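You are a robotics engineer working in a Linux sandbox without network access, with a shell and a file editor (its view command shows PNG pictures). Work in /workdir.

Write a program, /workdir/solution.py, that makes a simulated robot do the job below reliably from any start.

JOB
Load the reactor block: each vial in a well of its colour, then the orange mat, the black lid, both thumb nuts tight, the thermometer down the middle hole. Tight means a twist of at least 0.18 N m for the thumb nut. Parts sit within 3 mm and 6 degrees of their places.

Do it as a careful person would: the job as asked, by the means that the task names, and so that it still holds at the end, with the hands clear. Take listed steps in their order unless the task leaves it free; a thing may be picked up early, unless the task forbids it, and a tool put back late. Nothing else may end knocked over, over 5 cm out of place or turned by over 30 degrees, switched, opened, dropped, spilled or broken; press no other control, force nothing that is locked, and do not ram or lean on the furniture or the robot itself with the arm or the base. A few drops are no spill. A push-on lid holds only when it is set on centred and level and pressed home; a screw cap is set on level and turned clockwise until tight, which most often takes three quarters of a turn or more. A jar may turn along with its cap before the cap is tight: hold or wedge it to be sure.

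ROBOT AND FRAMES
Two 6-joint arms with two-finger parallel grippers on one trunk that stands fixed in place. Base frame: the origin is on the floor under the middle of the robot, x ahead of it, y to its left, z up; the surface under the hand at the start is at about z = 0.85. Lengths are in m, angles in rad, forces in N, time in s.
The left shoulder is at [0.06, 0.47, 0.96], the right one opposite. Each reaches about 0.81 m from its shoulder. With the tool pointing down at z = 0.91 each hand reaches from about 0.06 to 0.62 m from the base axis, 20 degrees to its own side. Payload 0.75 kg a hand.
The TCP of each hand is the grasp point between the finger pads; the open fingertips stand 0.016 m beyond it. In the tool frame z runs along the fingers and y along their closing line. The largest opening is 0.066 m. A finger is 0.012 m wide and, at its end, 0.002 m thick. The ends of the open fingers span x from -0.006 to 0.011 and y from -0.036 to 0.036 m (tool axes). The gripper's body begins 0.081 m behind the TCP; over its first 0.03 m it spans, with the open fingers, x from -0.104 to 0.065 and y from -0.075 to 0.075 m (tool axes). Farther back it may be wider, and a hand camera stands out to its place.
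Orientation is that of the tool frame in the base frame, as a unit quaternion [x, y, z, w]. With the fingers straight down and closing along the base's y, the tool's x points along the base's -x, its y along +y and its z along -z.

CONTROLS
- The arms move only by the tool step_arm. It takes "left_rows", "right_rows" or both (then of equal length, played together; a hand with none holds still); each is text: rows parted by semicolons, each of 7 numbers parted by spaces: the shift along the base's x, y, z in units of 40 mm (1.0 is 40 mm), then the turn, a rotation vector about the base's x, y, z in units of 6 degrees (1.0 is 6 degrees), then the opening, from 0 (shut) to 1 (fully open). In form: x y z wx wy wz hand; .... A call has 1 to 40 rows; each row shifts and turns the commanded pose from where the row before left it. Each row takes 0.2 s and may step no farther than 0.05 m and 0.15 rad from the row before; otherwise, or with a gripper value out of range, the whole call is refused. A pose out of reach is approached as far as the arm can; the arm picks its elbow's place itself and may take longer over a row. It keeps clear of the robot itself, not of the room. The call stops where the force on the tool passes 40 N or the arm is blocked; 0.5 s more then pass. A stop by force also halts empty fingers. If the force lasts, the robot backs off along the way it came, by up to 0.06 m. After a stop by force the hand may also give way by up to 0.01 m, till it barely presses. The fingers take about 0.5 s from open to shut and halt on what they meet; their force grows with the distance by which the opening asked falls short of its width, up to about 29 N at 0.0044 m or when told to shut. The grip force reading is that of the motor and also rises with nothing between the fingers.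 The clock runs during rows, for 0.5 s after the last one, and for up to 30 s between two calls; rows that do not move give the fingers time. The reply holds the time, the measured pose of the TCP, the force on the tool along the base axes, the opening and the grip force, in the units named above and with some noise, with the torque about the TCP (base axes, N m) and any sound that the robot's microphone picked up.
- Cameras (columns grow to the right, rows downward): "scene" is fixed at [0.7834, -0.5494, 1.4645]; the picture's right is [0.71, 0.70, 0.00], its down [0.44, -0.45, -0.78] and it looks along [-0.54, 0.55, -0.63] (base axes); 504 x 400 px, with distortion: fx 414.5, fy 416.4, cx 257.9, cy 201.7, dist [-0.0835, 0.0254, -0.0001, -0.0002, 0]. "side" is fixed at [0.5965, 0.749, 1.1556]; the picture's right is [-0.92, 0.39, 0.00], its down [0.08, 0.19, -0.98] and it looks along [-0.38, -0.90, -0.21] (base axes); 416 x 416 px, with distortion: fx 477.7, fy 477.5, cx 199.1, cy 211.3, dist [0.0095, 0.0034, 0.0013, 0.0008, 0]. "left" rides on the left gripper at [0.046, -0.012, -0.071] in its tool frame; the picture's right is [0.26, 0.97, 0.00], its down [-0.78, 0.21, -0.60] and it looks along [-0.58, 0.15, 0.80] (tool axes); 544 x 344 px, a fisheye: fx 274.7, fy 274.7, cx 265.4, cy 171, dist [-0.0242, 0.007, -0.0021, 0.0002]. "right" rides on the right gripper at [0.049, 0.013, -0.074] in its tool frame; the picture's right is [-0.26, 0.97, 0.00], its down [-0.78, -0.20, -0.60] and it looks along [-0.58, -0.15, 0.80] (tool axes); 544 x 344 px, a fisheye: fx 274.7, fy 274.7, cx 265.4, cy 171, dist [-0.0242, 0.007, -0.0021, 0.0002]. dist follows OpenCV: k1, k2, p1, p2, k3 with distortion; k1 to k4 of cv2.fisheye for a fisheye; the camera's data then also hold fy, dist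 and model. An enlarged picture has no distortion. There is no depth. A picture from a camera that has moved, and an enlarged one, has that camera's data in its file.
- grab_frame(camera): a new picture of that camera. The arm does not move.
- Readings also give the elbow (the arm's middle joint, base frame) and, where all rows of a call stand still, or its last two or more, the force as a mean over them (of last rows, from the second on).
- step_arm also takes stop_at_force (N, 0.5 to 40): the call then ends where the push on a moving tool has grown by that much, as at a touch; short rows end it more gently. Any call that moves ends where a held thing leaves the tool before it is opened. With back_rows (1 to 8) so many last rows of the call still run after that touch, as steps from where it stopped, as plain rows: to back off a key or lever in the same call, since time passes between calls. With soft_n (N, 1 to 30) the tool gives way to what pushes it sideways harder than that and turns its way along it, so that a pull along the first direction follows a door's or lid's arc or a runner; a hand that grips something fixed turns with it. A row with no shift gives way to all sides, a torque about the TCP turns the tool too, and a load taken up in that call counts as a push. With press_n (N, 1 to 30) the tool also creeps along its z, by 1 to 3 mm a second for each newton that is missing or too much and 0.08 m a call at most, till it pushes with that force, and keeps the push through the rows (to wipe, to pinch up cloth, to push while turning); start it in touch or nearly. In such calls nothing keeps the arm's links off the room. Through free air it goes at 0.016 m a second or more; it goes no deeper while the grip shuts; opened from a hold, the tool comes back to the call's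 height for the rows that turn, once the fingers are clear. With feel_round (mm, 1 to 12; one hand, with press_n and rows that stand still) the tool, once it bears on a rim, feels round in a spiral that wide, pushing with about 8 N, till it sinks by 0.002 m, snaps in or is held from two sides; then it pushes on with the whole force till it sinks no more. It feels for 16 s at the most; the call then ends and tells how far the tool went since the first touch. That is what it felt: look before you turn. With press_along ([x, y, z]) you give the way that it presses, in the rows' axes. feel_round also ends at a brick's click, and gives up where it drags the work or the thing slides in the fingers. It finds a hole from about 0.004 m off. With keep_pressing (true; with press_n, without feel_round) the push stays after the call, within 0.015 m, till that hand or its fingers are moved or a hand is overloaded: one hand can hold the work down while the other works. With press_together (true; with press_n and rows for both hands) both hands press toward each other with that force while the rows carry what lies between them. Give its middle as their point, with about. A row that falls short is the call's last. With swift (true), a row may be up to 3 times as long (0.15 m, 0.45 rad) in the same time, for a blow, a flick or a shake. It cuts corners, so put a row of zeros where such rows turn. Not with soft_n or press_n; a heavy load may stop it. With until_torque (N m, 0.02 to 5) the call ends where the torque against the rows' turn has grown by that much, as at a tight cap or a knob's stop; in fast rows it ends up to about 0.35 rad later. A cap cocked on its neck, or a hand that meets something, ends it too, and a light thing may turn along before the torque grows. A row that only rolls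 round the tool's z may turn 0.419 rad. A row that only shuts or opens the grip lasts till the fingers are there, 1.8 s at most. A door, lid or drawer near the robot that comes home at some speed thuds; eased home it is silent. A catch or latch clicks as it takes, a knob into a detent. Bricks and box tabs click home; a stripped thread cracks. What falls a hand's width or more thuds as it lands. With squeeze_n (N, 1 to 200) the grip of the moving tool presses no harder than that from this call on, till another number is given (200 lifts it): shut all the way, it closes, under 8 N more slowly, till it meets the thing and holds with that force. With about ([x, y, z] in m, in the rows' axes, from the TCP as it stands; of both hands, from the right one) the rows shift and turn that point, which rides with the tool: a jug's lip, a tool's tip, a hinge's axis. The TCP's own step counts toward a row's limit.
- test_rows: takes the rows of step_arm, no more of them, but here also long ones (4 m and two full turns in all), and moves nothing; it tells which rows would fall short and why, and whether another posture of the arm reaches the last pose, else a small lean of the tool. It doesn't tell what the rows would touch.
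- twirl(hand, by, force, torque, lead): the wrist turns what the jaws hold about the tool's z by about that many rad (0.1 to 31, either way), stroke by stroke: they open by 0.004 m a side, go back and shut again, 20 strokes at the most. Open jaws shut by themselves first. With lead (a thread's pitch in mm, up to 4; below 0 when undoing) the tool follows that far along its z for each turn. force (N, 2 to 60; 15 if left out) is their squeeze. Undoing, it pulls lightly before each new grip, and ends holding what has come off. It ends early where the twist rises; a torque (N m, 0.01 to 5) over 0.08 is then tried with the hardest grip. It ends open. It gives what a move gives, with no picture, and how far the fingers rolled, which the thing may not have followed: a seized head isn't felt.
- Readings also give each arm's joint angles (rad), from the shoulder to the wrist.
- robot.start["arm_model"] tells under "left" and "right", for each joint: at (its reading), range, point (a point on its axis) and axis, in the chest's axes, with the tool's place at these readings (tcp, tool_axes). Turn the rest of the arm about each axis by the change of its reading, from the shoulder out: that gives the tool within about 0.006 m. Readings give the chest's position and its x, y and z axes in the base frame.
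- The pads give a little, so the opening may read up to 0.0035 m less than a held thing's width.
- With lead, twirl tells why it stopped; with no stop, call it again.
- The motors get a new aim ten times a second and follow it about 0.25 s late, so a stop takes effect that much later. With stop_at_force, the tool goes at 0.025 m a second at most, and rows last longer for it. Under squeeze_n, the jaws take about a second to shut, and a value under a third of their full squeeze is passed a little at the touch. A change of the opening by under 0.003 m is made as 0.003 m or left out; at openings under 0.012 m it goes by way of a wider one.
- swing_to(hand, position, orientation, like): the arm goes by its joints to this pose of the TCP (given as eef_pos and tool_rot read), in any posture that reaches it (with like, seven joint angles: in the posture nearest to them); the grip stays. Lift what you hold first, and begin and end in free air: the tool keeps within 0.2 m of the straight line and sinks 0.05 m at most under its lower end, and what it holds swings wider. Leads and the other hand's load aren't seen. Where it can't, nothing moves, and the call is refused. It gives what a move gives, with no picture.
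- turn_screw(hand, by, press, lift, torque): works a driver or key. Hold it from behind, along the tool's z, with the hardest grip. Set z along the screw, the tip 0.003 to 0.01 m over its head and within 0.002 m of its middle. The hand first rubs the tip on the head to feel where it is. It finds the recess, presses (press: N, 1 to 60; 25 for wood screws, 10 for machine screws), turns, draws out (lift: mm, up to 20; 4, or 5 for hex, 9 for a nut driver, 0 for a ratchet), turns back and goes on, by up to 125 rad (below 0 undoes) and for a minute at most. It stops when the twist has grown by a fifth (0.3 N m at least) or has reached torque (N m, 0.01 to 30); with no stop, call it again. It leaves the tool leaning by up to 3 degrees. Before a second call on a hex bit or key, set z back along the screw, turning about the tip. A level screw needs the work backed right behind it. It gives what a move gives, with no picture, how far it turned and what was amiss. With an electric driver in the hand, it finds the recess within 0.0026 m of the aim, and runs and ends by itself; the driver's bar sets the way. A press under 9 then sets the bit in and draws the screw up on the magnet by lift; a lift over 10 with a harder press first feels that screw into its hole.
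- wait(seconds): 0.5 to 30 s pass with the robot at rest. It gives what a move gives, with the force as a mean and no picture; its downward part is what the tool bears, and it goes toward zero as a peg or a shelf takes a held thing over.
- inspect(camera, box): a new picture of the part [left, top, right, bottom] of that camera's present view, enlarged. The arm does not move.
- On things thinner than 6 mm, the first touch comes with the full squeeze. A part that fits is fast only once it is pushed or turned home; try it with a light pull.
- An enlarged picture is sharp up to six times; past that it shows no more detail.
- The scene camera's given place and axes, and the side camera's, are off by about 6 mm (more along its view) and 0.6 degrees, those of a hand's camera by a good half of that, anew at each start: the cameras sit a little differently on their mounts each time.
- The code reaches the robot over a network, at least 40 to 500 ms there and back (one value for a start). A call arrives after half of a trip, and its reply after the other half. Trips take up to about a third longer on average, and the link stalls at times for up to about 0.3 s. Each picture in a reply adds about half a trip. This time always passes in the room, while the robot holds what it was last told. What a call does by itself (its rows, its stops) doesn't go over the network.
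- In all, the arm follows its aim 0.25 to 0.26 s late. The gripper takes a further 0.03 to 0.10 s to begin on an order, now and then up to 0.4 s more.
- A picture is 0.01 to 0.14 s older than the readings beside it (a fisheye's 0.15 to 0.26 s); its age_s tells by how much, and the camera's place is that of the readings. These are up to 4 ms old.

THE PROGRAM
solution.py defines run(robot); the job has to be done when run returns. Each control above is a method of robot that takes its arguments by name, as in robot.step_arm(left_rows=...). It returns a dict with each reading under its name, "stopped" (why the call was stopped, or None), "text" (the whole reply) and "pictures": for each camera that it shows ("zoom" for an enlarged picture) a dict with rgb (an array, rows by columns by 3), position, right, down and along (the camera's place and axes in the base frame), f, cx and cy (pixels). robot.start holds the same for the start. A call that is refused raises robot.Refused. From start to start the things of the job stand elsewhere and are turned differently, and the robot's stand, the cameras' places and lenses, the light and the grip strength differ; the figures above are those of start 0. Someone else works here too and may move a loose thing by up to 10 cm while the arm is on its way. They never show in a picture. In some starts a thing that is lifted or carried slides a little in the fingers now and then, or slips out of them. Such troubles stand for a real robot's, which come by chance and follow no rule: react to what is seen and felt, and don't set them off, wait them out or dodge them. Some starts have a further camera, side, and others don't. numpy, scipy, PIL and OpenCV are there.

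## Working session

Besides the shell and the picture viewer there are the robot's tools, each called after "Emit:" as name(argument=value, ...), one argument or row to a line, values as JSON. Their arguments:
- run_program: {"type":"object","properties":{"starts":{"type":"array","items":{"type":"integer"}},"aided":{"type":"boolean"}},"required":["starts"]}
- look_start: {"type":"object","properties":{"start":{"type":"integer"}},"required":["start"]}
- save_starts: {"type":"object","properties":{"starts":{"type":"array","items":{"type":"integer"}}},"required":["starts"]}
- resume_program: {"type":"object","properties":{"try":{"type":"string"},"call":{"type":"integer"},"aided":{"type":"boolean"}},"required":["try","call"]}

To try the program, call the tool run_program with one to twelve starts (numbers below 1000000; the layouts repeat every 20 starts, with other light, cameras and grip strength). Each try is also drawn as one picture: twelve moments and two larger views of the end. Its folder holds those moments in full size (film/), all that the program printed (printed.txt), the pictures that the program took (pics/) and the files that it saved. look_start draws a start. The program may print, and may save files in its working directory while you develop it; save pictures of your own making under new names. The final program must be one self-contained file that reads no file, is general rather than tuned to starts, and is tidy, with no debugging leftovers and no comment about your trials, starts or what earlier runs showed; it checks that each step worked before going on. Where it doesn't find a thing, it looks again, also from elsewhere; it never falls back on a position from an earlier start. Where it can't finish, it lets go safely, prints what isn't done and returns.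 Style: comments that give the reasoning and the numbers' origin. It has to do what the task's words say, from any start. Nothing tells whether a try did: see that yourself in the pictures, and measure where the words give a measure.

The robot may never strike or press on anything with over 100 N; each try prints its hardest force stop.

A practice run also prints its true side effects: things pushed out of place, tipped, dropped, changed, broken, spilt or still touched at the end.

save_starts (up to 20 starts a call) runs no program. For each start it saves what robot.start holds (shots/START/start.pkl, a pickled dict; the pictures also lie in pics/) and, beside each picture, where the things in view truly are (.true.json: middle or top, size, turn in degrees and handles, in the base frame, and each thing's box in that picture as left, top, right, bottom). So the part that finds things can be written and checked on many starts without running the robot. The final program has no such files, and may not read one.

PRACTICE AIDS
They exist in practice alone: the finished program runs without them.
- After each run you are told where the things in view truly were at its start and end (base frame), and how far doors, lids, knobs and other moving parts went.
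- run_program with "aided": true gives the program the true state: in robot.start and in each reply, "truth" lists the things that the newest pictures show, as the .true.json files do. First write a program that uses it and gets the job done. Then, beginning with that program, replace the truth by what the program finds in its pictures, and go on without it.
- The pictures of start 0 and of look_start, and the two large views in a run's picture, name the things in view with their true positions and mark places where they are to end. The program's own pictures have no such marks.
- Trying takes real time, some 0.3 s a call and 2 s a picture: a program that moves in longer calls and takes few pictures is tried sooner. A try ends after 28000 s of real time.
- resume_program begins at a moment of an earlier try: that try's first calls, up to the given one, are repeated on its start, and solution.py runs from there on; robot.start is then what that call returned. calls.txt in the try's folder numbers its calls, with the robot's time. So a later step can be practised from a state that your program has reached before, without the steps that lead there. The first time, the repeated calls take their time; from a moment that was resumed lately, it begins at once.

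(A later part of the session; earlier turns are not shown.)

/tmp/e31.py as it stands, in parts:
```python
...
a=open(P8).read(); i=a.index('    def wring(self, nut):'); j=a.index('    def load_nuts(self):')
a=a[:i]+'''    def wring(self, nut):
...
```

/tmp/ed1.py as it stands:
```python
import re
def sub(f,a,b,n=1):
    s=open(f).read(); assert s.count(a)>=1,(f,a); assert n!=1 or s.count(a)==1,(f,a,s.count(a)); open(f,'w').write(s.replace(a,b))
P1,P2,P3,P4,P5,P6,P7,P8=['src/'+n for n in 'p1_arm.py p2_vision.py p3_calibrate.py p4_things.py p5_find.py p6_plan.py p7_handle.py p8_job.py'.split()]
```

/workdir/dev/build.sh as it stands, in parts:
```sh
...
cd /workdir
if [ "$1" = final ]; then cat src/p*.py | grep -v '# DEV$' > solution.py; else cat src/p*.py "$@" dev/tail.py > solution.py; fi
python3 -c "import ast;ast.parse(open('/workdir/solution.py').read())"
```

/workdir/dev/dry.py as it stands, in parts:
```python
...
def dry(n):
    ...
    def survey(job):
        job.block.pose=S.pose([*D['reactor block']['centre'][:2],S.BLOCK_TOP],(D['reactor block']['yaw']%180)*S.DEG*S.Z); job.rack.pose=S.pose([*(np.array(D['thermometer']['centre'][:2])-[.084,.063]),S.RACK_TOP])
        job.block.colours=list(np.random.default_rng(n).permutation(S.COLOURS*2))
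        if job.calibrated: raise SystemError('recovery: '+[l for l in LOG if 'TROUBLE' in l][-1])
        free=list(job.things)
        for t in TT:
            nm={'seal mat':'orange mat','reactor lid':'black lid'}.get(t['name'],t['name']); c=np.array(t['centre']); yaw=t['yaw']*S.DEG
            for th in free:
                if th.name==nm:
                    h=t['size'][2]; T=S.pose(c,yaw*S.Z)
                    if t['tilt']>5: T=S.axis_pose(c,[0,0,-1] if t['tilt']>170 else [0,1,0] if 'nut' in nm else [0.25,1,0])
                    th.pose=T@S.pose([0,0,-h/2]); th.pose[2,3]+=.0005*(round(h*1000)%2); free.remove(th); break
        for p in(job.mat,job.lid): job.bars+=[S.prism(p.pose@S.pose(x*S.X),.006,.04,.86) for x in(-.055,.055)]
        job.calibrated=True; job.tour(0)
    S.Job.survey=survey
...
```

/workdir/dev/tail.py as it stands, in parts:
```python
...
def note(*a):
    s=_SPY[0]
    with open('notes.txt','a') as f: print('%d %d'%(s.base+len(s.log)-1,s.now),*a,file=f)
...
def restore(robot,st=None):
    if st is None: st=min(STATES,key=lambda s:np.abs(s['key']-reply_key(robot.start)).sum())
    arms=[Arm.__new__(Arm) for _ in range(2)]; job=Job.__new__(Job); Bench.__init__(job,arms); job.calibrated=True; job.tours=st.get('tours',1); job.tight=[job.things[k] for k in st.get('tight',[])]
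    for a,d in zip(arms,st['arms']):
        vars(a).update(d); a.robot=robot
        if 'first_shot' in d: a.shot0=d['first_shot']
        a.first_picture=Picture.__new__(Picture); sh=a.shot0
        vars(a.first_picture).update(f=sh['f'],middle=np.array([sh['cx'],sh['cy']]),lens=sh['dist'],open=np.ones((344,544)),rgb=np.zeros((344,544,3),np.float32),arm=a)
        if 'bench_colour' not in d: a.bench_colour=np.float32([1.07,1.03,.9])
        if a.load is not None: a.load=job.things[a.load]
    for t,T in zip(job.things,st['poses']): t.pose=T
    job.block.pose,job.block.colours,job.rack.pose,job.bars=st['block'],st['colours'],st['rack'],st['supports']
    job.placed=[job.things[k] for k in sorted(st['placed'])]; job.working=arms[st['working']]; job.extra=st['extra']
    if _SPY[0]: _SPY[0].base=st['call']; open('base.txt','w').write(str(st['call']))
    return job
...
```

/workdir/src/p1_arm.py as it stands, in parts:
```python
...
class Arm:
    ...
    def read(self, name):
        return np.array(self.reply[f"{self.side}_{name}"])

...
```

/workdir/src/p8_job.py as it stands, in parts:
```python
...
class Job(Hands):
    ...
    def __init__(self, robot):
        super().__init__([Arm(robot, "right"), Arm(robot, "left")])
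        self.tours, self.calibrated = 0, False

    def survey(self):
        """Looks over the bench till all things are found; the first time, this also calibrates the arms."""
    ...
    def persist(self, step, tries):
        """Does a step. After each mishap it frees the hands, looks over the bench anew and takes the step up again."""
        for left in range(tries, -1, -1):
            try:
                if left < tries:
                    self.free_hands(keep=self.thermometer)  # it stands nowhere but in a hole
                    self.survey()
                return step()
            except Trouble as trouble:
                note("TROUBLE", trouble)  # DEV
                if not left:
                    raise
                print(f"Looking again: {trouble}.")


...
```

```bash
cd /workdir; cat src/p5_find.py src/p7_handle.py
```

```text
# ---------------------------------------------------------------- finding the things
# A thing shows at the same place in all pictures only on the plane at its own height. So top
# views, averaged over the pictures, suggest places; fitting the outline there decides.

def paint(rgb):
    """Which of the HUES each RGB value has, by its index; -1 where it is pale or dark."""
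    hue, saturation, value = np.moveaxis(cv2.cvtColor(rgb, cv2.COLOR_RGB2HSV), -1, 0)
    nearest = np.argmax(np.cos(DEG * (np.arange(361)[:, None] - list(HUES.values()))), 1)
    return np.where((saturation > 0.38) & (value > 40), nearest[hue.astype(int)], -1)


def roughness(rgb):
    """How sharply the lightness changes at each pixel, from 0 to 1."""
    return np.tanh(np.hypot(*np.gradient(lightness(rgb))) / 0.02)


def top_view(pictures, levels, *heights):
    """The mean of `levels`, a function of a picture's top views at these heights, over the pictures."""
    total, count = 0, 0.5  # what only one picture shows counts less
    for picture in pictures:
        views, seen = zip(*(picture.from_above(height) for height in heights))
        seen = np.all(seen, 0)
        total, count = total + levels(*views) * seen, count + seen
    return np.float32(total / count)


def best_place(score, height, headings):
    """The level pose with the highest score, to 3 mm. `score` is given a function that reads a
    top view at a point of the thing, for all places of the thing's origin at once."""
    def reader(heading):
        return lambda view, point: np.roll(view[::3, ::3], np.rint(carry(turns(Z, heading), point)[:2] / (-3 * MM)).astype(int), (0, 1))

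    scores = np.array([score(reader(heading)) for heading in headings])
    k, i, j = np.unravel_index(scores.argmax(), scores.shape)
    return pose([*GRID[3 * i, 3 * j], height], headings[k] * Z)


def nearest_views(pictures, T, count=8):
    showing = [picture for picture in pictures if picture.shows(T[None, :3, 3])[0]]
    return sorted(showing, key=lambda picture: (picture.arm.dazzled, norm(picture.eye - T[:3, 3])))[:count]


def best_fit(thing, guesses, pictures):
    """Of several ways that a round thing may lie, the one whose outline fits best: (support, pose)."""
    fits = [fit(thing.outline, guess, pictures, thing.doubt_at(guess, 6 * MM, 15 * DEG), (5 * MM, 3 * MM, 1.5 * MM, MM))
            for guess in guesses]
    return max(((support, T) for T, support in fits), key=lambda found: found[0])


class Bench:
    """What is known of the bench and the things on it."""

    def __init__(self, arms):
        self.arms, self.working = arms, None
        self.block, self.rack = Block(), Rack()
        self.vials = [Vial(colour) for colour in COLOURS * 2]
        self.mat = Plate("orange mat", MAT_SEAT, 5 * MM, tint("orange"), (-2 * MM, 1.2 * MM), 20)
        self.lid = Plate("black lid", LID_SEAT, 10 * MM, darkness, (3 * MM, 5 * MM), 30)
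        self.nuts, self.thermometer = [Nut(), Nut()], Thermometer()
        self.things = [*self.vials, self.mat, self.lid, *self.nuts, self.thermometer]
        self.bars = []  # that the mat and the lid lay on
        self.placed = []  # what is on the block, in order
        self.bound = None  # what is on its way in, and its seat in the block's axes
        self.ruled_out = {}  # for each name, the places where close-ups showed no such thing

    def loose(self, things):
        return [thing for thing in things if thing not in self.placed and all(arm.load is not thing for arm in self.arms)]

    def missing(self, things):
        return [thing for thing in self.loose(things) if thing.pose is None]

    def cover(self):
        """The block, or the topmost plate on it."""
        return next((plate for plate in (self.lid, self.mat) if plate in self.placed), self.block)

    def move_block(self, move):
        """Moves the block, which stays level, and all that is on it."""
        T = move @ self.block.pose
        move = pose(T[:3, 3], np.arctan2(T[1, 0], T[0, 0]) * Z) @ inverse(self.block.pose)
        for thing in (self.block, *self.placed):
            thing.pose = move @ thing.pose

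    def obstacles(self, *but):
        things = [p for thing in self.things if thing not in but and thing.pose is not None for p in thing.prisms()]
        return [prism(np.eye(4), 9, 9, BENCH), *self.block.prisms(), *self.rack.prisms(), *self.bars, *things]

    def clutter(self):
        """Other lab ware stands behind the rack (beakers, tubes, a pipette stand) and far to its left (boxes)."""
        return [prism(self.rack.pose @ pose([x, y, 0]), 0.5, half_width, top)
                for x, y, half_width, top in ((0.68, 0, 1, 0.95), (0.69, 0, 0.1, 0.98), (0.665, 0.17, 0.055, 1.14), (0, 0.87, 0.5, 0.92))]

    def floor(self, spot, thing):
        """The height on which a small thing stands at a spot."""
        if thing in self.vials and norm(carry(self.rack.pose, self.rack.marks)[:, :2] - spot).min() < 6 * MM:
            return HOLE_FLOOR
        plates = [plate for plate in self.loose([self.mat, self.lid]) if plate.pose is not None]
        flats = [flat.prisms()[0] for flat in (self.rack, *plates)]
        return max([BENCH] + [flat[-1] for flat in flats if gap(np.r_[spot, 0], [flat]) < 0])

    # ---- looking

    def use(self, arm):
        """Only one arm is over the bench at a time; the other waits beside its shoulder."""
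        for other in self.arms:
            if other is not arm and self.working is not arm:
                other.swing(tool_pose([0.22, 0.52 * np.sign(other.shoulder[1]), 1.08], 0))
        self.working = arm

    def tour(self, number):
        """Takes pictures of the whole bench with both arms. Each tour looks from other places."""
        grids, pictures, turn = (self.block, self.rack), [], 25 * np.sin(2 * number)
        for k, arm in sorted(enumerate(self.arms), key=lambda item: item[1] is not self.working):
            if arm.load:
                continue
            self.use(arm)
            for other, shift, heading, lean, roll, distance in SURVEY:
                grid, mirror = grids[(k + other) % 2], 1 - 2 * k
                middle = [0.42, 0.13 if grid is self.rack else -0.13, grid.height] if grid.pose is None else grid.pose[:3, 3]
                T = view_pose(arm, np.add(middle, [*shift, 0]), mirror * (heading + turn) * DEG, lean * DEG, mirror * roll * DEG, distance)
                if T is not None:
                    arm.opening, arm.keep_off = FULL_OPENING, [] if self.rack.pose is None else self.clutter()
                    arm.swing(T)
                    pictures.append(arm.look())
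                for grid in grids:
                    if grid.pose is None:
                        grid.search(pictures[-1:])
        return pictures

    def look_at(self, arm, thing, points):
        """An enlarged picture of these points round a thing, less what vials hide of it."""
        picture = arm.look(points)
        others = [body(vial) for vial in self.loose(self.vials) if vial.pose is not None and vial is not thing]
        return picture.without(*(other for other in others if picture.hides(other, points.mean(0))))

    def close_ups(self, thing, middle):
        """Two enlarged pictures of a thing, from both sides of the nearest free arm that sees well."""
        arm = min(self.arms, key=lambda arm: norm(arm.shoulder - middle) + 0.27 * arm.dazzled + (arm.load is not None))
        self.use(arm)
        pictures = []
        for turn in (-50 * DEG, 50 * DEG):
            if (T := view_pose(arm, middle, arm.bearing(middle) + turn, 10 * DEG, 0, 0.17)) is not None:
                arm.swing(T)
                pictures.append(self.look_at(arm, thing, middle + (thing.length / 2 + 12 * MM) * np.r_[np.eye(3), -np.eye(3)]))
        return pictures

    # ---- finding

    def spots(self, score, least, floor, thing):
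        """The best places in a top view where the thing can rest at about this height, with that height."""
        found = [np.r_[spot, self.floor(spot, thing)] for spot in peaks(score, least, most=80)]
        return [spot for spot in found if abs(spot[2] - floor) < 6 * MM and gap(spot, [self.block.prisms()[0], *self.clutter()]) > 0
                and carry(inverse(self.rack.pose), spot)[0] > -0.175][:8]  # the bench's front edge

    def is_seated(self, pictures):
        """Whether the thing that was on its way in sits in its place. The hole or the studs leave it
        little play sideways, so a slanting view tells its height well. One that hangs higher is noted there."""
        thing, seat = self.bound[0], self.block.pose @ self.bound[1]
        best = 0.5  # true fits reach 0.63 at least, chance ones stay under this
        for lift in MM * np.arange(0, 31, 6):
            tilt = DEG * (1 + lift / (10 * MM))
            T, support = fit(thing.seated_outline, shifted(seat, lift * Z), pictures, [MM, MM, 4 * MM, tilt, tilt, thing.spin_doubt])
            note("confirm", thing.name, round(lift * 1e3), round(support, 2), change(seat, T))  # DEV
            if support > best and norm((T - seat)[:2, 3]) < 4 * MM and T[2, 3] > seat[2, 3] - 4 * MM:
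                best, thing.pose = support + 0.1, seat if T[2, 3] < seat[2, 3] + 3 * MM else T
        if thing.pose is not seat:
            return False
        self.placed.append(thing)
        self.bound = None
        checkpoint(self, "p%d" % len(self.placed))  # DEV
        return True

    def find_block(self, pictures):
        """Finds the block again: by the plate on it, or else by the colours in and round its wells."""
        top = self.cover()
        if top is self.block:
            colours = np.arange(len(COLOURS))[:, None, None]
            views = [ring_mean(view, 0, 13) for view in top_view(pictures, lambda view: paint(view) == colours, BLOCK_TOP)]
            guess = best_place(lambda at: sum(at(views[COLOURS.index(c)], mark).clip(0, 0.2) for c, mark in zip(top.colours, top.marks)),
                               BLOCK_TOP, np.arange(0, 360, 4) * DEG)
            guesses = [top.pose, guess]
        else:
            guesses = [top.pose, self.plate_place(top, pictures, top.seat)]
        for guess in guesses:
            move = guess @ inverse(top.pose)
            hiding = [carry(move, body(thing, top.pose[2, 3])) for thing in self.placed if thing.prisms()[-1][-1] > top.prisms()[0][-1] + MM]
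            views = [picture.without(*hiding) for picture in nearest_views(pictures, guess)]
            T, support = fit(top.outline, guess, views, [5 * MM, 5 * MM, MM, 0.2 * DEG, 0.2 * DEG, 3 * DEG], **LONG_SEARCH)
            note("find block", round(support, 2), change(top.pose, T))  # DEV
            if support > 0.6:
                return self.move_block((T if T[:3, 0] @ top.pose[:3, 0] > 0 else T @ turns(Z, np.pi)) @ inverse(top.pose))
        raise Trouble("the block is nowhere to be seen")

    @staticmethod
    def plate_place(plate, pictures, height):
        view = cv2.blur(top_view(pictures, plate.feature, height + plate.thickness), (3, 3))
        edge = box_outline(Z, 104 * MM, 29 * MM, 0, None)[0][::3]
        return best_place(lambda at: sum((at(view, p[:3] - 6 * MM * p[6:]) - at(view, p[:3] + 6 * MM * p[6:])).clip(0, 0.2) for p in edge),
                          height, np.arange(0, 180, 4) * DEG)

    def find_plate(self, plate, pictures):
        for height in BAR_TOP, BLOCK_TOP, plate.seat, STUD_TOP:  # the last three, if it has slipped on its way
            guess = self.plate_place(plate, pictures, height)
            T, support = fit(plate.outline, guess, nearest_views(pictures, guess), [5 * MM] * 3 + [2 * DEG] * 3, **plate.search)
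            note("plate", plate.name, round(support, 2), change(guess, T))  # DEV
            if support > 0.6:
                plate.pose = T
                return

    def identify(self, thing, middle):
        """Tells from close-ups whether the thing is at this place, and which way up. Gives its pose or None."""
        views = self.close_ups(thing, middle)
        if views:
            support, T = best_fit(thing, thing.resting_poses(np.r_[middle[:2], self.floor(middle[:2], thing)]), views)
            note("close", thing.name, round(support, 2), round(T[2, 2]), carry(T, thing.middle).round(3))  # DEV
            return thing.right_way(T, views) if support > 0.5 else None

    def settle_on(self, things, suggestions, pictures):
        """Gives the missing ones of like things their poses, from the best of the suggestions (each
        a list of poses at one spot). Only a standing vial is plain from afar."""
        def vacant(T, *more):
            taken = [carry(thing.pose, kind.middle) for thing in things if thing.pose is not None]
            return all(norm((carry(T, kind.middle) - other)[:2]) > 0.8 * kind.width for other in (*taken, *more))

        kind, looks = things[0], 4
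        fits = [best_fit(kind, guesses, views) for guesses in suggestions if (views := nearest_views(pictures, guesses[0]))]
        fits = sorted((found for found in fits if found[0] > 0.25), key=lambda found: -found[0])
        note("fits", kind.name, [(round(float(s), 2), round(T[2, 2])) for s, T in fits[:4]])  # DEV
        for support, T in fits:
            if looks and self.missing(things) and vacant(T, *self.ruled_out[kind.name]):
                if kind not in self.vials or T[2, 2] < 0.5 or support < 0.55:
                    middle = carry(T, kind.middle)
                    if (T := self.identify(kind, middle)) is None:
                        self.ruled_out[kind.name].append(middle)
                        looks -= 1
                if T is not None and vacant(T):
                    self.missing(things)[0].pose = T

    def find_vials(self, pictures):
        colours, floors = np.arange(len(COLOURS))[:, None, None], (BENCH + 2 * MM, RACK_TOP)
        # Seen from above, the label covers the axis between these heights.
        standing = [top_view(pictures, lambda low, high: (paint(low) == colours) & (paint(high) == colours),
                             floor + 11 * MM, floor + 24 * MM) for floor in floors]
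        lying = [top_view(pictures, lambda view: paint(view) == colours, floor + 9 * MM) for floor in floors]
        for k, colour in enumerate(COLOURS):
            vials, suggestions = [vial for vial in self.vials if vial.colour == colour], []
            if not self.missing(vials):
                continue
            for floor, upright, flat in zip(floors, standing, lying):
                for spot in self.spots(ring_mean(upright[k], 0, 7) - ring_mean(upright[k], 14, 20), 0.1, floor, vials[0]):
                    suggestions.append(vials[0].resting_poses(spot)[:1])
                for spot in self.spots(ring_mean(flat[k], 0, 13) - ring_mean(flat[k], 20, 26), 0.35, floor, vials[0]):
                    suggestions.append(vials[0].resting_poses(spot)[1:])
            self.settle_on(vials, suggestions, pictures)

    def find_nuts(self, pictures):
        """A nut mirrors what is round it, so it is told by its dark hole or, on its side, by its glints."""
        def hole(rgb):
            return np.tanh((ring_mean(darkness(rgb), 0, 2.5) - ring_mean(darkness(rgb), 4.5, 7)) / 0.15)

        nuts, suggestions = self.nuts, []
        known = [body(thing) for thing in (*self.vials, self.thermometer) if thing.pose is not None]
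        pictures = [picture.without(*known) for picture in pictures]
        for floor in BENCH, RACK_TOP:
            holes = top_view(pictures, hole, floor + 15 * MM)
            glints = ring_mean(top_view(pictures, roughness, floor + 13 * MM), 0, 10)
            suggestions += [nuts[0].resting_poses(spot)[:2] for spot in self.spots(holes, 0.15, floor, nuts[0])]
            suggestions += [nuts[0].resting_poses(spot)[2:] for spot in self.spots(glints, 0.6, floor, nuts[0])]
        self.settle_on(nuts, suggestions, pictures)

    def find_thermometer(self, pictures):
        thing, guess = self.thermometer, self.rack.pose @ pose(self.rack.tube + 2 * MM * Z)
        for views in lambda: nearest_views(pictures, guess), lambda: self.close_ups(thing, carry(guess, thing.stem * Z)):
            T, support = fit(thing.seated_outline, guess, views(), thing.doubt_at(guess, 2 * MM, DEG))
            note("thermometer", round(support, 2), change(guess, T))  # DEV
            if support > 0.5:
                thing.pose = T
                return

    def forget(self):
        """After a mishap, nothing loose is taken to be where it was."""
        self.ruled_out = {thing.name: [] for thing in self.things}
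        for thing in self.loose(self.things):
            thing.pose = None

    def take_stock(self, pictures):
        """Finds the block again, and whatever is missing."""
        if self.bound and self.missing(self.bound[:1]):
            self.is_seated(self.close_ups(self.bound[0], carry(self.block.pose @ self.bound[1], self.bound[0].hull).mean(0)))
        self.find_block(pictures)
        for plate in self.missing([self.mat, self.lid]):
            self.find_plate(plate, pictures)
            if plate.pose is not None and len(self.bars) < 4 and abs(plate.pose[2, 3] - BAR_TOP) < 4 * MM:
                self.bars += [prism(plate.pose @ pose(x * X), 6 * MM, 40 * MM, BAR_TOP) for x in (-55 * MM, 55 * MM)]
        for things, find in ([self.thermometer], self.find_thermometer), (self.vials, self.find_vials), (self.nuts, self.find_nuts):
            if self.missing(things):
                find(pictures)


# ---------------------------------------------------------------- picking up and setting down

class Hands(Planner):
    """Moves things. Each move is aimed by a fresh picture, as they may shift or slide in the fingers."""

    def check(self, arm, thing):
        """Looks closely where a thing should be, and notes where it is."""
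        picture = self.look_at(arm, thing, body(thing))
        T, support = fit(thing.outline, thing.pose, [picture], thing.doubt_at(thing.pose), **thing.search)
        note("check", thing.name, round(support, 2), change(thing.pose, T))  # DEV
        if support < 0.45:
            raise Trouble(f"the {thing.name} isn't where it was")
        thing.pose = T

    def measure_load(self, arm):
        """Notes how the load sits in the fingers. If it has slid, it may have turned between the pads too."""
        thing, picture = arm.load, arm.look(carry(arm.tool @ arm.held, arm.load.hull))
        doubt = [2 * MM] * 3 + [3 * DEG, 3 * DEG, thing.spin_doubt]
        T, support = fit(thing.outline, picture.tool @ arm.held, [picture], doubt, rough=thing.rough)
        first = support  # DEV
        least = support + 0.35 * (1 - support)  # a wider search finds more edges by chance
        for angle in np.array([0, -10, 10, -22, 22] if support < 0.85 else []) * DEG:
            guess = picture.tool @ pose(PAD, angle * Y) @ pose(-PAD) @ arm.held
            other, more = fit(thing.outline, guess, [picture], doubt, rough=thing.rough, **thing.search)
            pad = carry(inverse(other) @ picture.tool, PAD)
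            if more > max(support, least) and abs(pad[:2] @ (picture.tool[:3, 1] @ other[:3, :2])) < 2.5 * MM:  # midway between the pads
                T, support = other, more
        note("load", thing.name, round(support, 2), change(arm.held, inverse(picture.tool) @ T), "pad", (carry(inverse(T) @ picture.tool, PAD) * 1e3).round(1), round(first, 2))  # DEV
        if support < 0.45 or not arm.grips(thing):
            raise Trouble(f"the {thing.name} has shifted in the fingers")
        thing.pose, arm.held = T, inverse(picture.tool) @ T

    def close_on(self, arm, thing, T, hover):
        """Brings the open fingers to pose T, coming down by `hover`, and shuts them on the thing."""
        pads, height = PAD + [[0, 20 * MM, 0], [0, -20 * MM, 0]], carry(T, PAD)[2]
        arm.take_aim(T, pads, hover, MM)
        short = arm.sink(pads, height)
        if short > 4 * MM:
            raise Trouble(f"the fingers met something beside the {thing.name}")
        if short < -2 * MM:  # a joint that had stuck has slipped too far
            arm.sink(pads, height)
        arm.grip(0, squeeze_n=thing.squeeze)
        note("grip", thing.name, arm.read("gripper_width"), arm.read("grip_force"), change(T, arm.tool))  # DEV
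        if not arm.grips(thing):
            raise Trouble(f"the fingers missed the {thing.name}")

    def pick(self, arm, thing, T):
        self.use(arm)
        grasp = inverse(thing.pose) @ T
        arm.opening = thing.opening
        arm.swing(shifted(T, thing.rise * Z))
        self.check(arm, thing)
        self.close_on(arm, thing, thing.pose @ grasp, 16 * MM)
        arm.load, arm.held, arm.origin, self.bound = thing, inverse(arm.tool) @ thing.pose, thing.pose, None
        arm.line(shifted(arm.tool, thing.rise * Z), 12 * MM)
        self.measure_load(arm)

    def turned_to_hand(self, arm, goal):
        """The goal, turned about its z so that the hand, as it holds the thing, is best placed."""
        cost, tools = self.costs(arm, arm.load, goal, inverse(arm.held)[None])
        if np.isinf(cost[0]):
            raise Trouble(f"the {arm.load.name} can't be set there with this grip")
        return tools[0] @ arm.held

    def release(self, arm):
        thing = arm.load
        thing.pose, arm.load = arm.tool @ arm.held, None
        arm.grip(thing.opening)
        arm.line(shifted(arm.tool, 30 * MM * Z), 10 * MM)

    def lower(self, arm, rest):
        """Stands the load on a flat place. The last 2 mm of the way are more than is there, to make sure of the touch."""
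        thing, middle = arm.load, arm.held[None, :3, 3]
        arm.take_aim(rest @ inverse(arm.held), middle, 8 * MM, 2 * MM)
        lag = arm.sink(middle, rest[2, 3] - 2 * MM)
        note("set down", round(lag * 1e3, 1), change(rest, arm.tool @ arm.held))  # DEV
        self.release(arm)
        thing.pose = rest

    def set_down(self, arm, rest):
        thing, rest = arm.load, self.turned_to_hand(arm, rest)
        arm.swing(shifted(rest, 20 * MM * Z) @ inverse(arm.held))
        self.measure_load(arm)
        self.lower(arm, rest)
        self.check(arm, thing)

    def put_aside(self, arm):
        """Frees a hand after a mishap: the thermometer or a plate goes back where it was, a small thing
        on a free patch. If this grip allows no upright pose, it is laid down as it is held."""
        thing, self.bound = arm.load, None
        if thing is self.thermometer and np.isfinite(self.costs(arm, thing, arm.origin, inverse(arm.held)[None])[0][0]):
            tube = self.turned_to_hand(arm, arm.origin)
            arm.swing(shifted(tube, thing.rise * Z) @ inverse(arm.held))
            self.thread(arm, tube, thing.stem, lambda: self.measure_load(arm))
            return self.release(arm)
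        places = [arm.origin] if isinstance(thing, Plate) else self.rests(thing)
        costs = [self.costs(arm, thing, at, inverse(arm.held)[None])[0][0] for at in places]
        if np.isfinite(min(costs)):
            rest = self.turned_to_hand(arm, places[np.argmin(costs)])
        else:
            at = min((T[:3, 3] for T in places), key=lambda at: norm(at - arm.tool[:3, 3]) + 9 * at[2])
            rest = arm.tool @ arm.held
            rest = shifted(rest, [*(at - rest[:3, 3])[:2], at[2] + MM - arm.lowest(arm.tool)])
        arm.swing(shifted(rest, 20 * MM * Z) @ inverse(arm.held))
        self.lower(arm, rest)

    def fetch(self, thing, goals, care=1):
        """Gets a thing into a hand that can take it to one of the goals, setting it down
        in between if need be. Gives that arm and the goal's index."""
        for arm in self.arms:
            if arm.load is thing:
                self.use(arm)
                return arm, 0
        if thing.pose is None:
            raise Trouble(f"the {thing.name} is nowhere to be seen")
        for _ in range(5):
            arm, T, to = self.route(thing, goals, care)
            self.pick(arm, thing, T)
            for index, goal in enumerate(goals):
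                if to is goal:
                    return arm, index
            self.set_down(arm, to)
        raise Trouble(f"the {thing.name} doesn't get any nearer")

    def thread(self, arm, seat, way, sight):
        """Brings the load to its seat, where the last `way` metres lead into a hole or over a stud.
        `sight` measures the load and the block. If it lands on the rim, it is lifted and aimed anew."""
        thing = arm.load
        self.bound = thing, inverse(self.block.pose) @ seat
        for attempt in range(8):
            sight()
            seat = self.block.pose @ self.bound[1]
            if attempt > 1:  # the sighting may err alike each time, so the aim wanders round it by about the chamfer's width
                seat = seat @ pose(1.3 * MM * turns(Z, 2.4 * attempt)[:3, 0], (-1) ** attempt * 0.4 * DEG * Z)
            T, leads = seat @ inverse(arm.held), carry(arm.held, thing.leads)
            arm.take_aim(shifted(T, way * Z), leads, 7 * MM, 0.5 * MM)
            short = arm.sink(leads, seat[2, 3] + way - 7 * MM)
            note("rim", attempt, round(short * 1e3, 1), change(shifted(seat, (way - 7 * MM) * Z), arm.tool @ arm.held))  # DEV
            if short < 3 * MM and arm.slide_down(shifted(T, thing.drop * Z), leads) < thing.slack:
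                return
            arm.line(shifted(T, (way + 10 * MM) * Z), 6 * MM)
        raise Trouble(f"the {thing.name} doesn't go in")
```

```bash
cd /workdir; cat > /tmp/e.py <<'EOF'
exec(open('/tmp/ed1.py').read())
sub(P8,"""        self.tours, self.calibrated = 0, False
""","""        self.tours, self.calibrated = 0, False
        self.mishaps = Trouble, robot.Refused
""")
sub(P8,"""            except Trouble as trouble:
                note("TROUBLE", trouble)  # DEV""","""            except self.mishaps as trouble:
                note("TROUBLE", trouble)  # DEV""")
sub(P8,"""    except Trouble as trouble:
        print(f"Gave up""","""    except job.mishaps as trouble:
        print(f"Gave up""")
sub(P8,"""    except Trouble as trouble:
        print(f"The hands""","""    except job.mishaps as trouble:
        print(f"The hands""")
sub('dev/tail.py',"job.calibrated=True;","job.calibrated=True; job.mishaps=(Trouble,robot.Refused);")
sub('dev/tail.py',"        if 'bench_colour' not in d:","        a.dazzled=d.get('dazzled',False)\n        if 'bench_colour' not in d:")
EOF
python3 /tmp/e.py; cat dev/h4p.sh; cat dev/h4.py; cat dev/dry.py; cat dev/m9.py; cat dev/replay.py
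```

```text
#!/bin/sh
# runs a script over all cached surveys on two CPUs
cd /workdir; ls dev/cache | sed 's/.pkl//' | OMP_NUM_THREADS=1 xargs -P2 -n2 python3 "$@"
from lib import *
S=load(); LOG=[]; S.note=lambda *a:LOG.append(' '.join(map(str,a)))
def compare(job,start):
    out=[]; T=true_poses(S,job,start); worst=0
    for nm,c,yaw,tilt,size in T:
        mine=[t for t in job.things if t.name==nm and t.pose is not None]
        if nm in('reactor block',): continue
        d=[S.carry(t.pose,[0,0,size[2]/2])-c for t in mine]
        if not d: out.append('MISSING '+nm); continue
        k=np.argmin(S.norm(np.array(d))); t=mine[k]; tl=np.degrees(np.arccos(np.clip(t.pose[2,2],-1,1)))
        if S.norm(d[k])>.007 or abs(tl-tilt)>10: out.append('BAD %s %s tilt %d/%d'%(nm,(d[k]*1e3).round(),tl,tilt))
        else: worst=max(worst,S.norm(d[k]))
    return out,round(worst*1e3,1)
if __name__=='__main__':
  for run in sys.argv[1:]:
    job,W=survey(S,run); LOG.clear(); t=time.time()
    Zs=[]
    if run<'011':
        arms,P,C=calibrated(S,run); Zs=[p for p in P if p.lens is None]
        for p in Zs: p.arm.errors=job.arms[p.arm.side=='left'].errors; p.locate()
    def close_ups(thing,middle):
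        V=[p for p in Zs if S.norm(p.project(middle[None])[0]-np.array(p.open.shape[::-1])/2)<140][:2]
        others=[S.body(v) for v in job.vials if v.pose is not None and v is not thing]
        LOG.append('ZOOM' if V else 'nozoom')
        return [p.without(*(o for o in others if p.hides(o,middle))) for p in V] or S.nearest_views(W,S.pose(middle))
    job.close_ups=close_ups
    B0=job.block.pose; job.forget(); job.take_stock(W); LOG.insert(0,"BLOCK "+S.change(B0,job.block.pose))
    print(run,*compare(job,int(run.split('start')[1])),round(time.time()-t)); print('    '+' | '.join(l.replace('fits ','').replace(' vial','') for l in LOG).replace('np.float64',''))
"""dry run of the whole control flow on true layouts, with perfect sight; flags collisions"""
from lib import *
import traceback
S=load(); LOG=[]; S.note=lambda *a:LOG.append(' '.join(map(str,a))); S.checkpoint=lambda *a:None; S.seen=lambda n:''
from scipy.spatial.transform import Rotation as Rot
class Rob:
    class Refused(Exception): pass
    def __init__(s,n):
        s.start=pickle.load(open('/workdir/shots/%d/start.pkl'%n,'rb')); s.r=dict(s.start); s.t=0; s.hits={}; s.wrung=0
        for h in('left','right'): s.r[h+'_tool_rot']=[0,1,0,0]
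    def step_arm(s,**k):
        s.r=dict(s.r,stopped=None)
        for a in s.job.arms:
            h=a.side
            if h+'_rows' not in k: continue
            p=np.array(s.r[h+'_eef_pos']);R=Rot.from_quat(s.r[h+'_tool_rot']); rows=k[h+'_rows'].split(';'); assert len(rows)<=40; m=3 if k.get('swift') else 1
            if 'until_torque' in k:
                s.wrung+=1
                if s.wrung>2: rows=rows[:2]; s.r['stopped']='torque'
            for row in rows:
                v=np.array(row.split(),float); assert np.linalg.norm(v[:3])*.04<=.05*m and np.linalg.norm(v[3:6])*np.radians(6)<=.15*m and 0<=v[6]<=1,(v,)
                p=p+v[:3]*.04;R=Rot.from_rotvec(v[3:6]*np.radians(6))*R; s.t+=.2
                T=S.pose(p,R.as_rotvec()); q=a.solve(T)
                if not(np.all(q>S.JOINT_LOW-.1) and np.all(q<S.JOINT_HIGH+.1)): s.hit('joint',q.round(2))
                if s.job.block.pose is not None and s.job.calibrated:
                    near=a.load or min(s.job.things,key=lambda t:S.norm(S.body(t).mean(0)-p) if t.pose is not None else 9)
                    w=near.width if v[6]==0 else v[6]*.066
                    H=S.carry(T,S.hand_points(w)); ob=s.job.obstacles(*(x for x in(a.load,near if v[6]==0 or w<near.width+.012 else None) if x))
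                    g=S.gap(H[H[:,2]<.97],ob).min() if (H[:,2]<.97).any() else 1
                    if g<-.001: s.hit('hand',round(g*1e3),p.round(3))
                    CL=[S.prism(s.job.rack.pose@S.pose([x,y,0]),hl,hw,top,r) for x,y,hl,hw,top,r in((.222,-.34,0,0,.945,.037),(.245,-.24,0,0,.92,.028),(.225,-.02,.035,.11,.92,0),(.222,.03,0,.04,.97,.018),(.22,.17,.045,.045,1.12,0))]
                    if (g:=S.gap(H,CL).min())<.003: s.hit('clutter',round(g*1e3),p.round(3))
            s.t+=.8; s.r[h+'_eef_pos']=p; s.r[h+'_tool_rot']=R.as_quat(); s.r[h+'_gripper_width']=w-.0015 if s.job.calibrated and v[6]==0 else v[6]*.066
            s.r[h+'_ft_torque']=[0,0,.5]
        return s.r
    def hit(s,*a):
        k=(a[0],([l for l in LOG if l.startswith(('route','stroke','close'))] or [''])[-1][:28])
        if k not in s.hits or a[0]!='joint' and a[1]<s.hits[k][0]: s.hits[k]=a[1:]+(traceback.extract_stack()[-7].name,traceback.extract_stack()[-6].name,traceback.extract_stack()[-5].name)
def dry(n):
    LOG.clear(); rob=Rob(n); TT=truth(n); D={t['name']:t for t in TT}
    class Pic:
        def __init__(s,arm): s.tool=arm.tool; s.eye=(arm.tool@arm.camera_in_tool())[:3,3]; s.arm=arm; rob.t+=2
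        without=lambda s,*a:s; hides=lambda s,*a:False
    S.Arm.look=lambda a,points=None:Pic(a); S.Arm.dead_band=lambda a,q:np.zeros(6)
    S.fit=lambda o,g,*a,**k:(g,.9)
    def survey(job):
        job.block.pose=S.pose([*D['reactor block']['centre'][:2],S.BLOCK_TOP],(D['reactor block']['yaw']%180)*S.DEG*S.Z); job.rack.pose=S.pose([*(np.array(D['thermometer']['centre'][:2])-[.084,.063]),S.RACK_TOP])
        job.block.colours=list(np.random.default_rng(n).permutation(S.COLOURS*2))
        if job.calibrated: raise SystemError('recovery: '+[l for l in LOG if 'TROUBLE' in l][-1])
        free=list(job.things)
        for t in TT:
            nm={'seal mat':'orange mat','reactor lid':'black lid'}.get(t['name'],t['name']); c=np.array(t['centre']); yaw=t['yaw']*S.DEG
            for th in free:
                if th.name==nm:
                    h=t['size'][2]; T=S.pose(c,yaw*S.Z)
                    if t['tilt']>5: T=S.axis_pose(c,[0,0,-1] if t['tilt']>170 else [0,1,0] if 'nut' in nm else [0.25,1,0])
                    th.pose=T@S.pose([0,0,-h/2]); th.pose[2,3]+=.0005*(round(h*1000)%2); free.remove(th); break
        for p in(job.mat,job.lid): job.bars+=[S.prism(p.pose@S.pose(x*S.X),.006,.04,.86) for x in(-.055,.055)]
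        job.calibrated=True; job.tour(0)
    S.Job.survey=survey
    def identify(job,t,m): job.close_ups(t,m); return t.pose
    S.Job.identify=identify
    def gauge(job,arm,nut):
        k=[l for l in LOG if l.startswith(('turned','gauge'))]
        if k and k[-1].startswith('turned'): nut.pose=S.shifted(nut.pose,-int(k[-1].split()[1])/24*.001*S.Z)
        elif nut.pose[2,3]>.9256: nut.pose=S.shifted(nut.pose,(.9255-nut.pose[2,3])*S.Z)
        S.note('gauge'); rob.t+=2; return nut.pose[2,3]-S.NUT_SEAT-.001
    S.Job.gauge=gauge
    if not hasattr(S,'cv0'): S.cv0=S.Planner.clear_view
    def cv(job,arm,T,points,d):
        V=S.cv0(job,arm,T,points,d); S.note('shown',arm.load.name,round(arm.would_show(V,points).mean(),2),((V-T)[:3,3]*1e3).round()); return V
    S.Planner.clear_view=cv
    init=S.Job.__init__
    def __init__(job,r): init(job,r); rob.job=job
    S.Job.__init__=__init__; S.print=lambda *a:LOG.append('PRINT '+a[0])
    try: S.run(rob)
    except Exception as e: LOG.append('EXC '+traceback.format_exc()[-400:] if not isinstance(e,SystemError) else 'EXC '+str(e))
    S.Job.__init__=init
    R=[l for l in LOG if l.startswith('route')]
    print(n,'t',round(rob.t),'grips',len(R),'max lean',max(max(eval(l.split('lean')[1])) for l in R),'strokes',sum(l.startswith('turned') for l in LOG),{l[:16] for l in LOG if l.startswith('stroke')},LOG[-1] if 'loaded' not in LOG[-1] else '',rob.hits or '','shown',[l.split('[')[0].split()[-1] for l in LOG if l.startswith('shown')],R[-1].split('cost')[0].split()[2],R[-1].split('cost')[1])
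    if len(sys.argv)==2: print('\n'.join(l for l in LOG if l.startswith(('route','TROUBLE','PRINT','mark','shown'))))
if __name__=="__main__":
    for n in sys.argv[1:]: dry(int(n))
from lib import *
S=load(); LOG=[]; S.note=lambda *a:LOG.append(a); S.checkpoint=lambda *a:None; S.seen=lambda n:''
R=[r for f in sorted(glob.glob('dev/cache2/023*')) for r in pickle.load(open(f,'rb'))]
MM=.001; from collections import defaultdict
st=defaultdict(list); seen=set()
for r in R:
    if r['file'] in seen or r['who'] not in sys.argv[1:]: continue
    seen.add(r['file']); b=bench_of(S,r); p=pic(S,r); t=b.things[r['thing']] if r['thing'] is not None else None; tag=r['file'].split('/')[-3][-3:],r['call']
    arm=types.SimpleNamespace(look=lambda pts:p,load=t,held=S.inverse(p.tool)@r['guess'],tool=p.tool,grips=lambda t:True)
    if r['who']=='confirm' or r['who']=='gauge' and t not in b.placed:
        seat=r['guess'] if r['who']=='confirm' else S.pose([*r['guess'][:2,3],S.STUD_TOP-7*MM+b.block.pose[2,3]-S.BLOCK_TOP])
        b.bound=t,S.inverse(b.block.pose)@seat; LOG.clear(); ok=b.is_seated([p]); st['seat '+t.name.split()[-1]].append([LOG[-1][3],float(LOG[-1][4].split()[2])])
        if not ok or len(LOG)>1: print(tag,ok,LOG)
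    elif r['who']=='gauge':
        t.pose=r['guess']
        try: b.gauge(arm,t); st['gauge'].append([LOG[-1][1],LOG[-1][3]-r['T'][2,3]*1e3,r['support']])
        except S.Trouble as e: print(tag,e,LOG[-1],r['support'])
    elif r['who']=='measure_load':
        try: b.measure_load(arm); st['load '+t.name.split()[-1]].append([LOG[-1][2],LOG[-1][2]>LOG[-1][-1]+.01])
        except S.Trouble as e: print(tag,e,LOG[-1])
        if LOG[-1][2]>LOG[-1][-1]+.01: print(tag,*LOG[-1])
for k,v in st.items(): print(k,len(v),np.percentile(np.array(v,float),[0,5,50,95,100],axis=0).T.round(2).tolist())
"""replays a run's own solution.py on its logged replies; records the single-picture fits and the job's state"""
from lib import *
import inspect,zlib
class End(BaseException): pass
def replay(run):
    d='/workdir/runs/'+run; L=log(run); src=open(d+'/solution.py').read().split('# ======== dev harness')[0]
    S=types.ModuleType('solution'); exec(compile(src,'sol','exec'),S.__dict__)
    S.note=S.checkpoint=S.seen=S.change=S.print=lambda *a:None
    class Rob:
        class Refused(Exception): pass
        start=L[0][2]; i=0
        def __getattr__(s,name):
            def call(**k):
                s.i+=1
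                if s.i>=len(L): raise End
                if L[s.i][0]!=name: print('DIVERGED',s.i); raise End
                return L[s.i][2]
            return call
    rob=Rob(); out=[]; fit=S.fit; J=[]
    pi=S.Picture.__init__
    def pinit(p,arm,shot): pi(p,arm,shot); p.call=rob.i; p.file=shot.get('file')
    S.Picture.__init__=pinit
    ji=S.Job.__init__
    def jinit(j,r): ji(j,r); J.append(j)
    S.Job.__init__=jinit
    def spy(outline,guess,pictures,spread,*a,**k):
        r=fit(outline,guess,pictures,spread,*a,**k); f=sys._getframe(1); who=f.f_code.co_name
        if who in('check','measure_load','sight_block','sight_mark','confirm','is_seated','gauge'):
            p=pictures[0]; job=J[0]; th=getattr(outline,'__self__',None)
            out.append(dict(who=who,call=p.call,file=p.file,thing=job.things.index(th) if th in job.things else None,name=getattr(th,'name','block' if th else outline.__name__),guess=guess,T=r[0],support=r[1],spread=spread,k=k,
              side=p.arm.side,q=p.q,tool=p.tool,camera=p.camera,f=p.f,middle=p.middle,opening=p.opening,open=zlib.compress(np.packbits(p.open>.5).tobytes()),shape=p.open.shape,bench=p.arm.bench_colour,held=p.arm.held,load=job.things.index(p.arm.load) if p.arm.load else None,
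              block=job.block.pose,rack=job.rack.pose,colours=job.block.colours,poses=[t.pose for t in job.things],placed=[job.things.index(t) for t in job.placed],truth=L[p.call][2].get('truth'),drawn=job.thermometer.drawn))
        return r
    S.fit=spy
    try: S.run(rob)
    except End: pass
    pickle.dump(out,open('/workdir/dev/cache2/%s.pkl'%run,'wb')); print(run,len(out),rob.i,len(L))
if __name__=='__main__':
    for run in sys.argv[1:]: replay(run)
```

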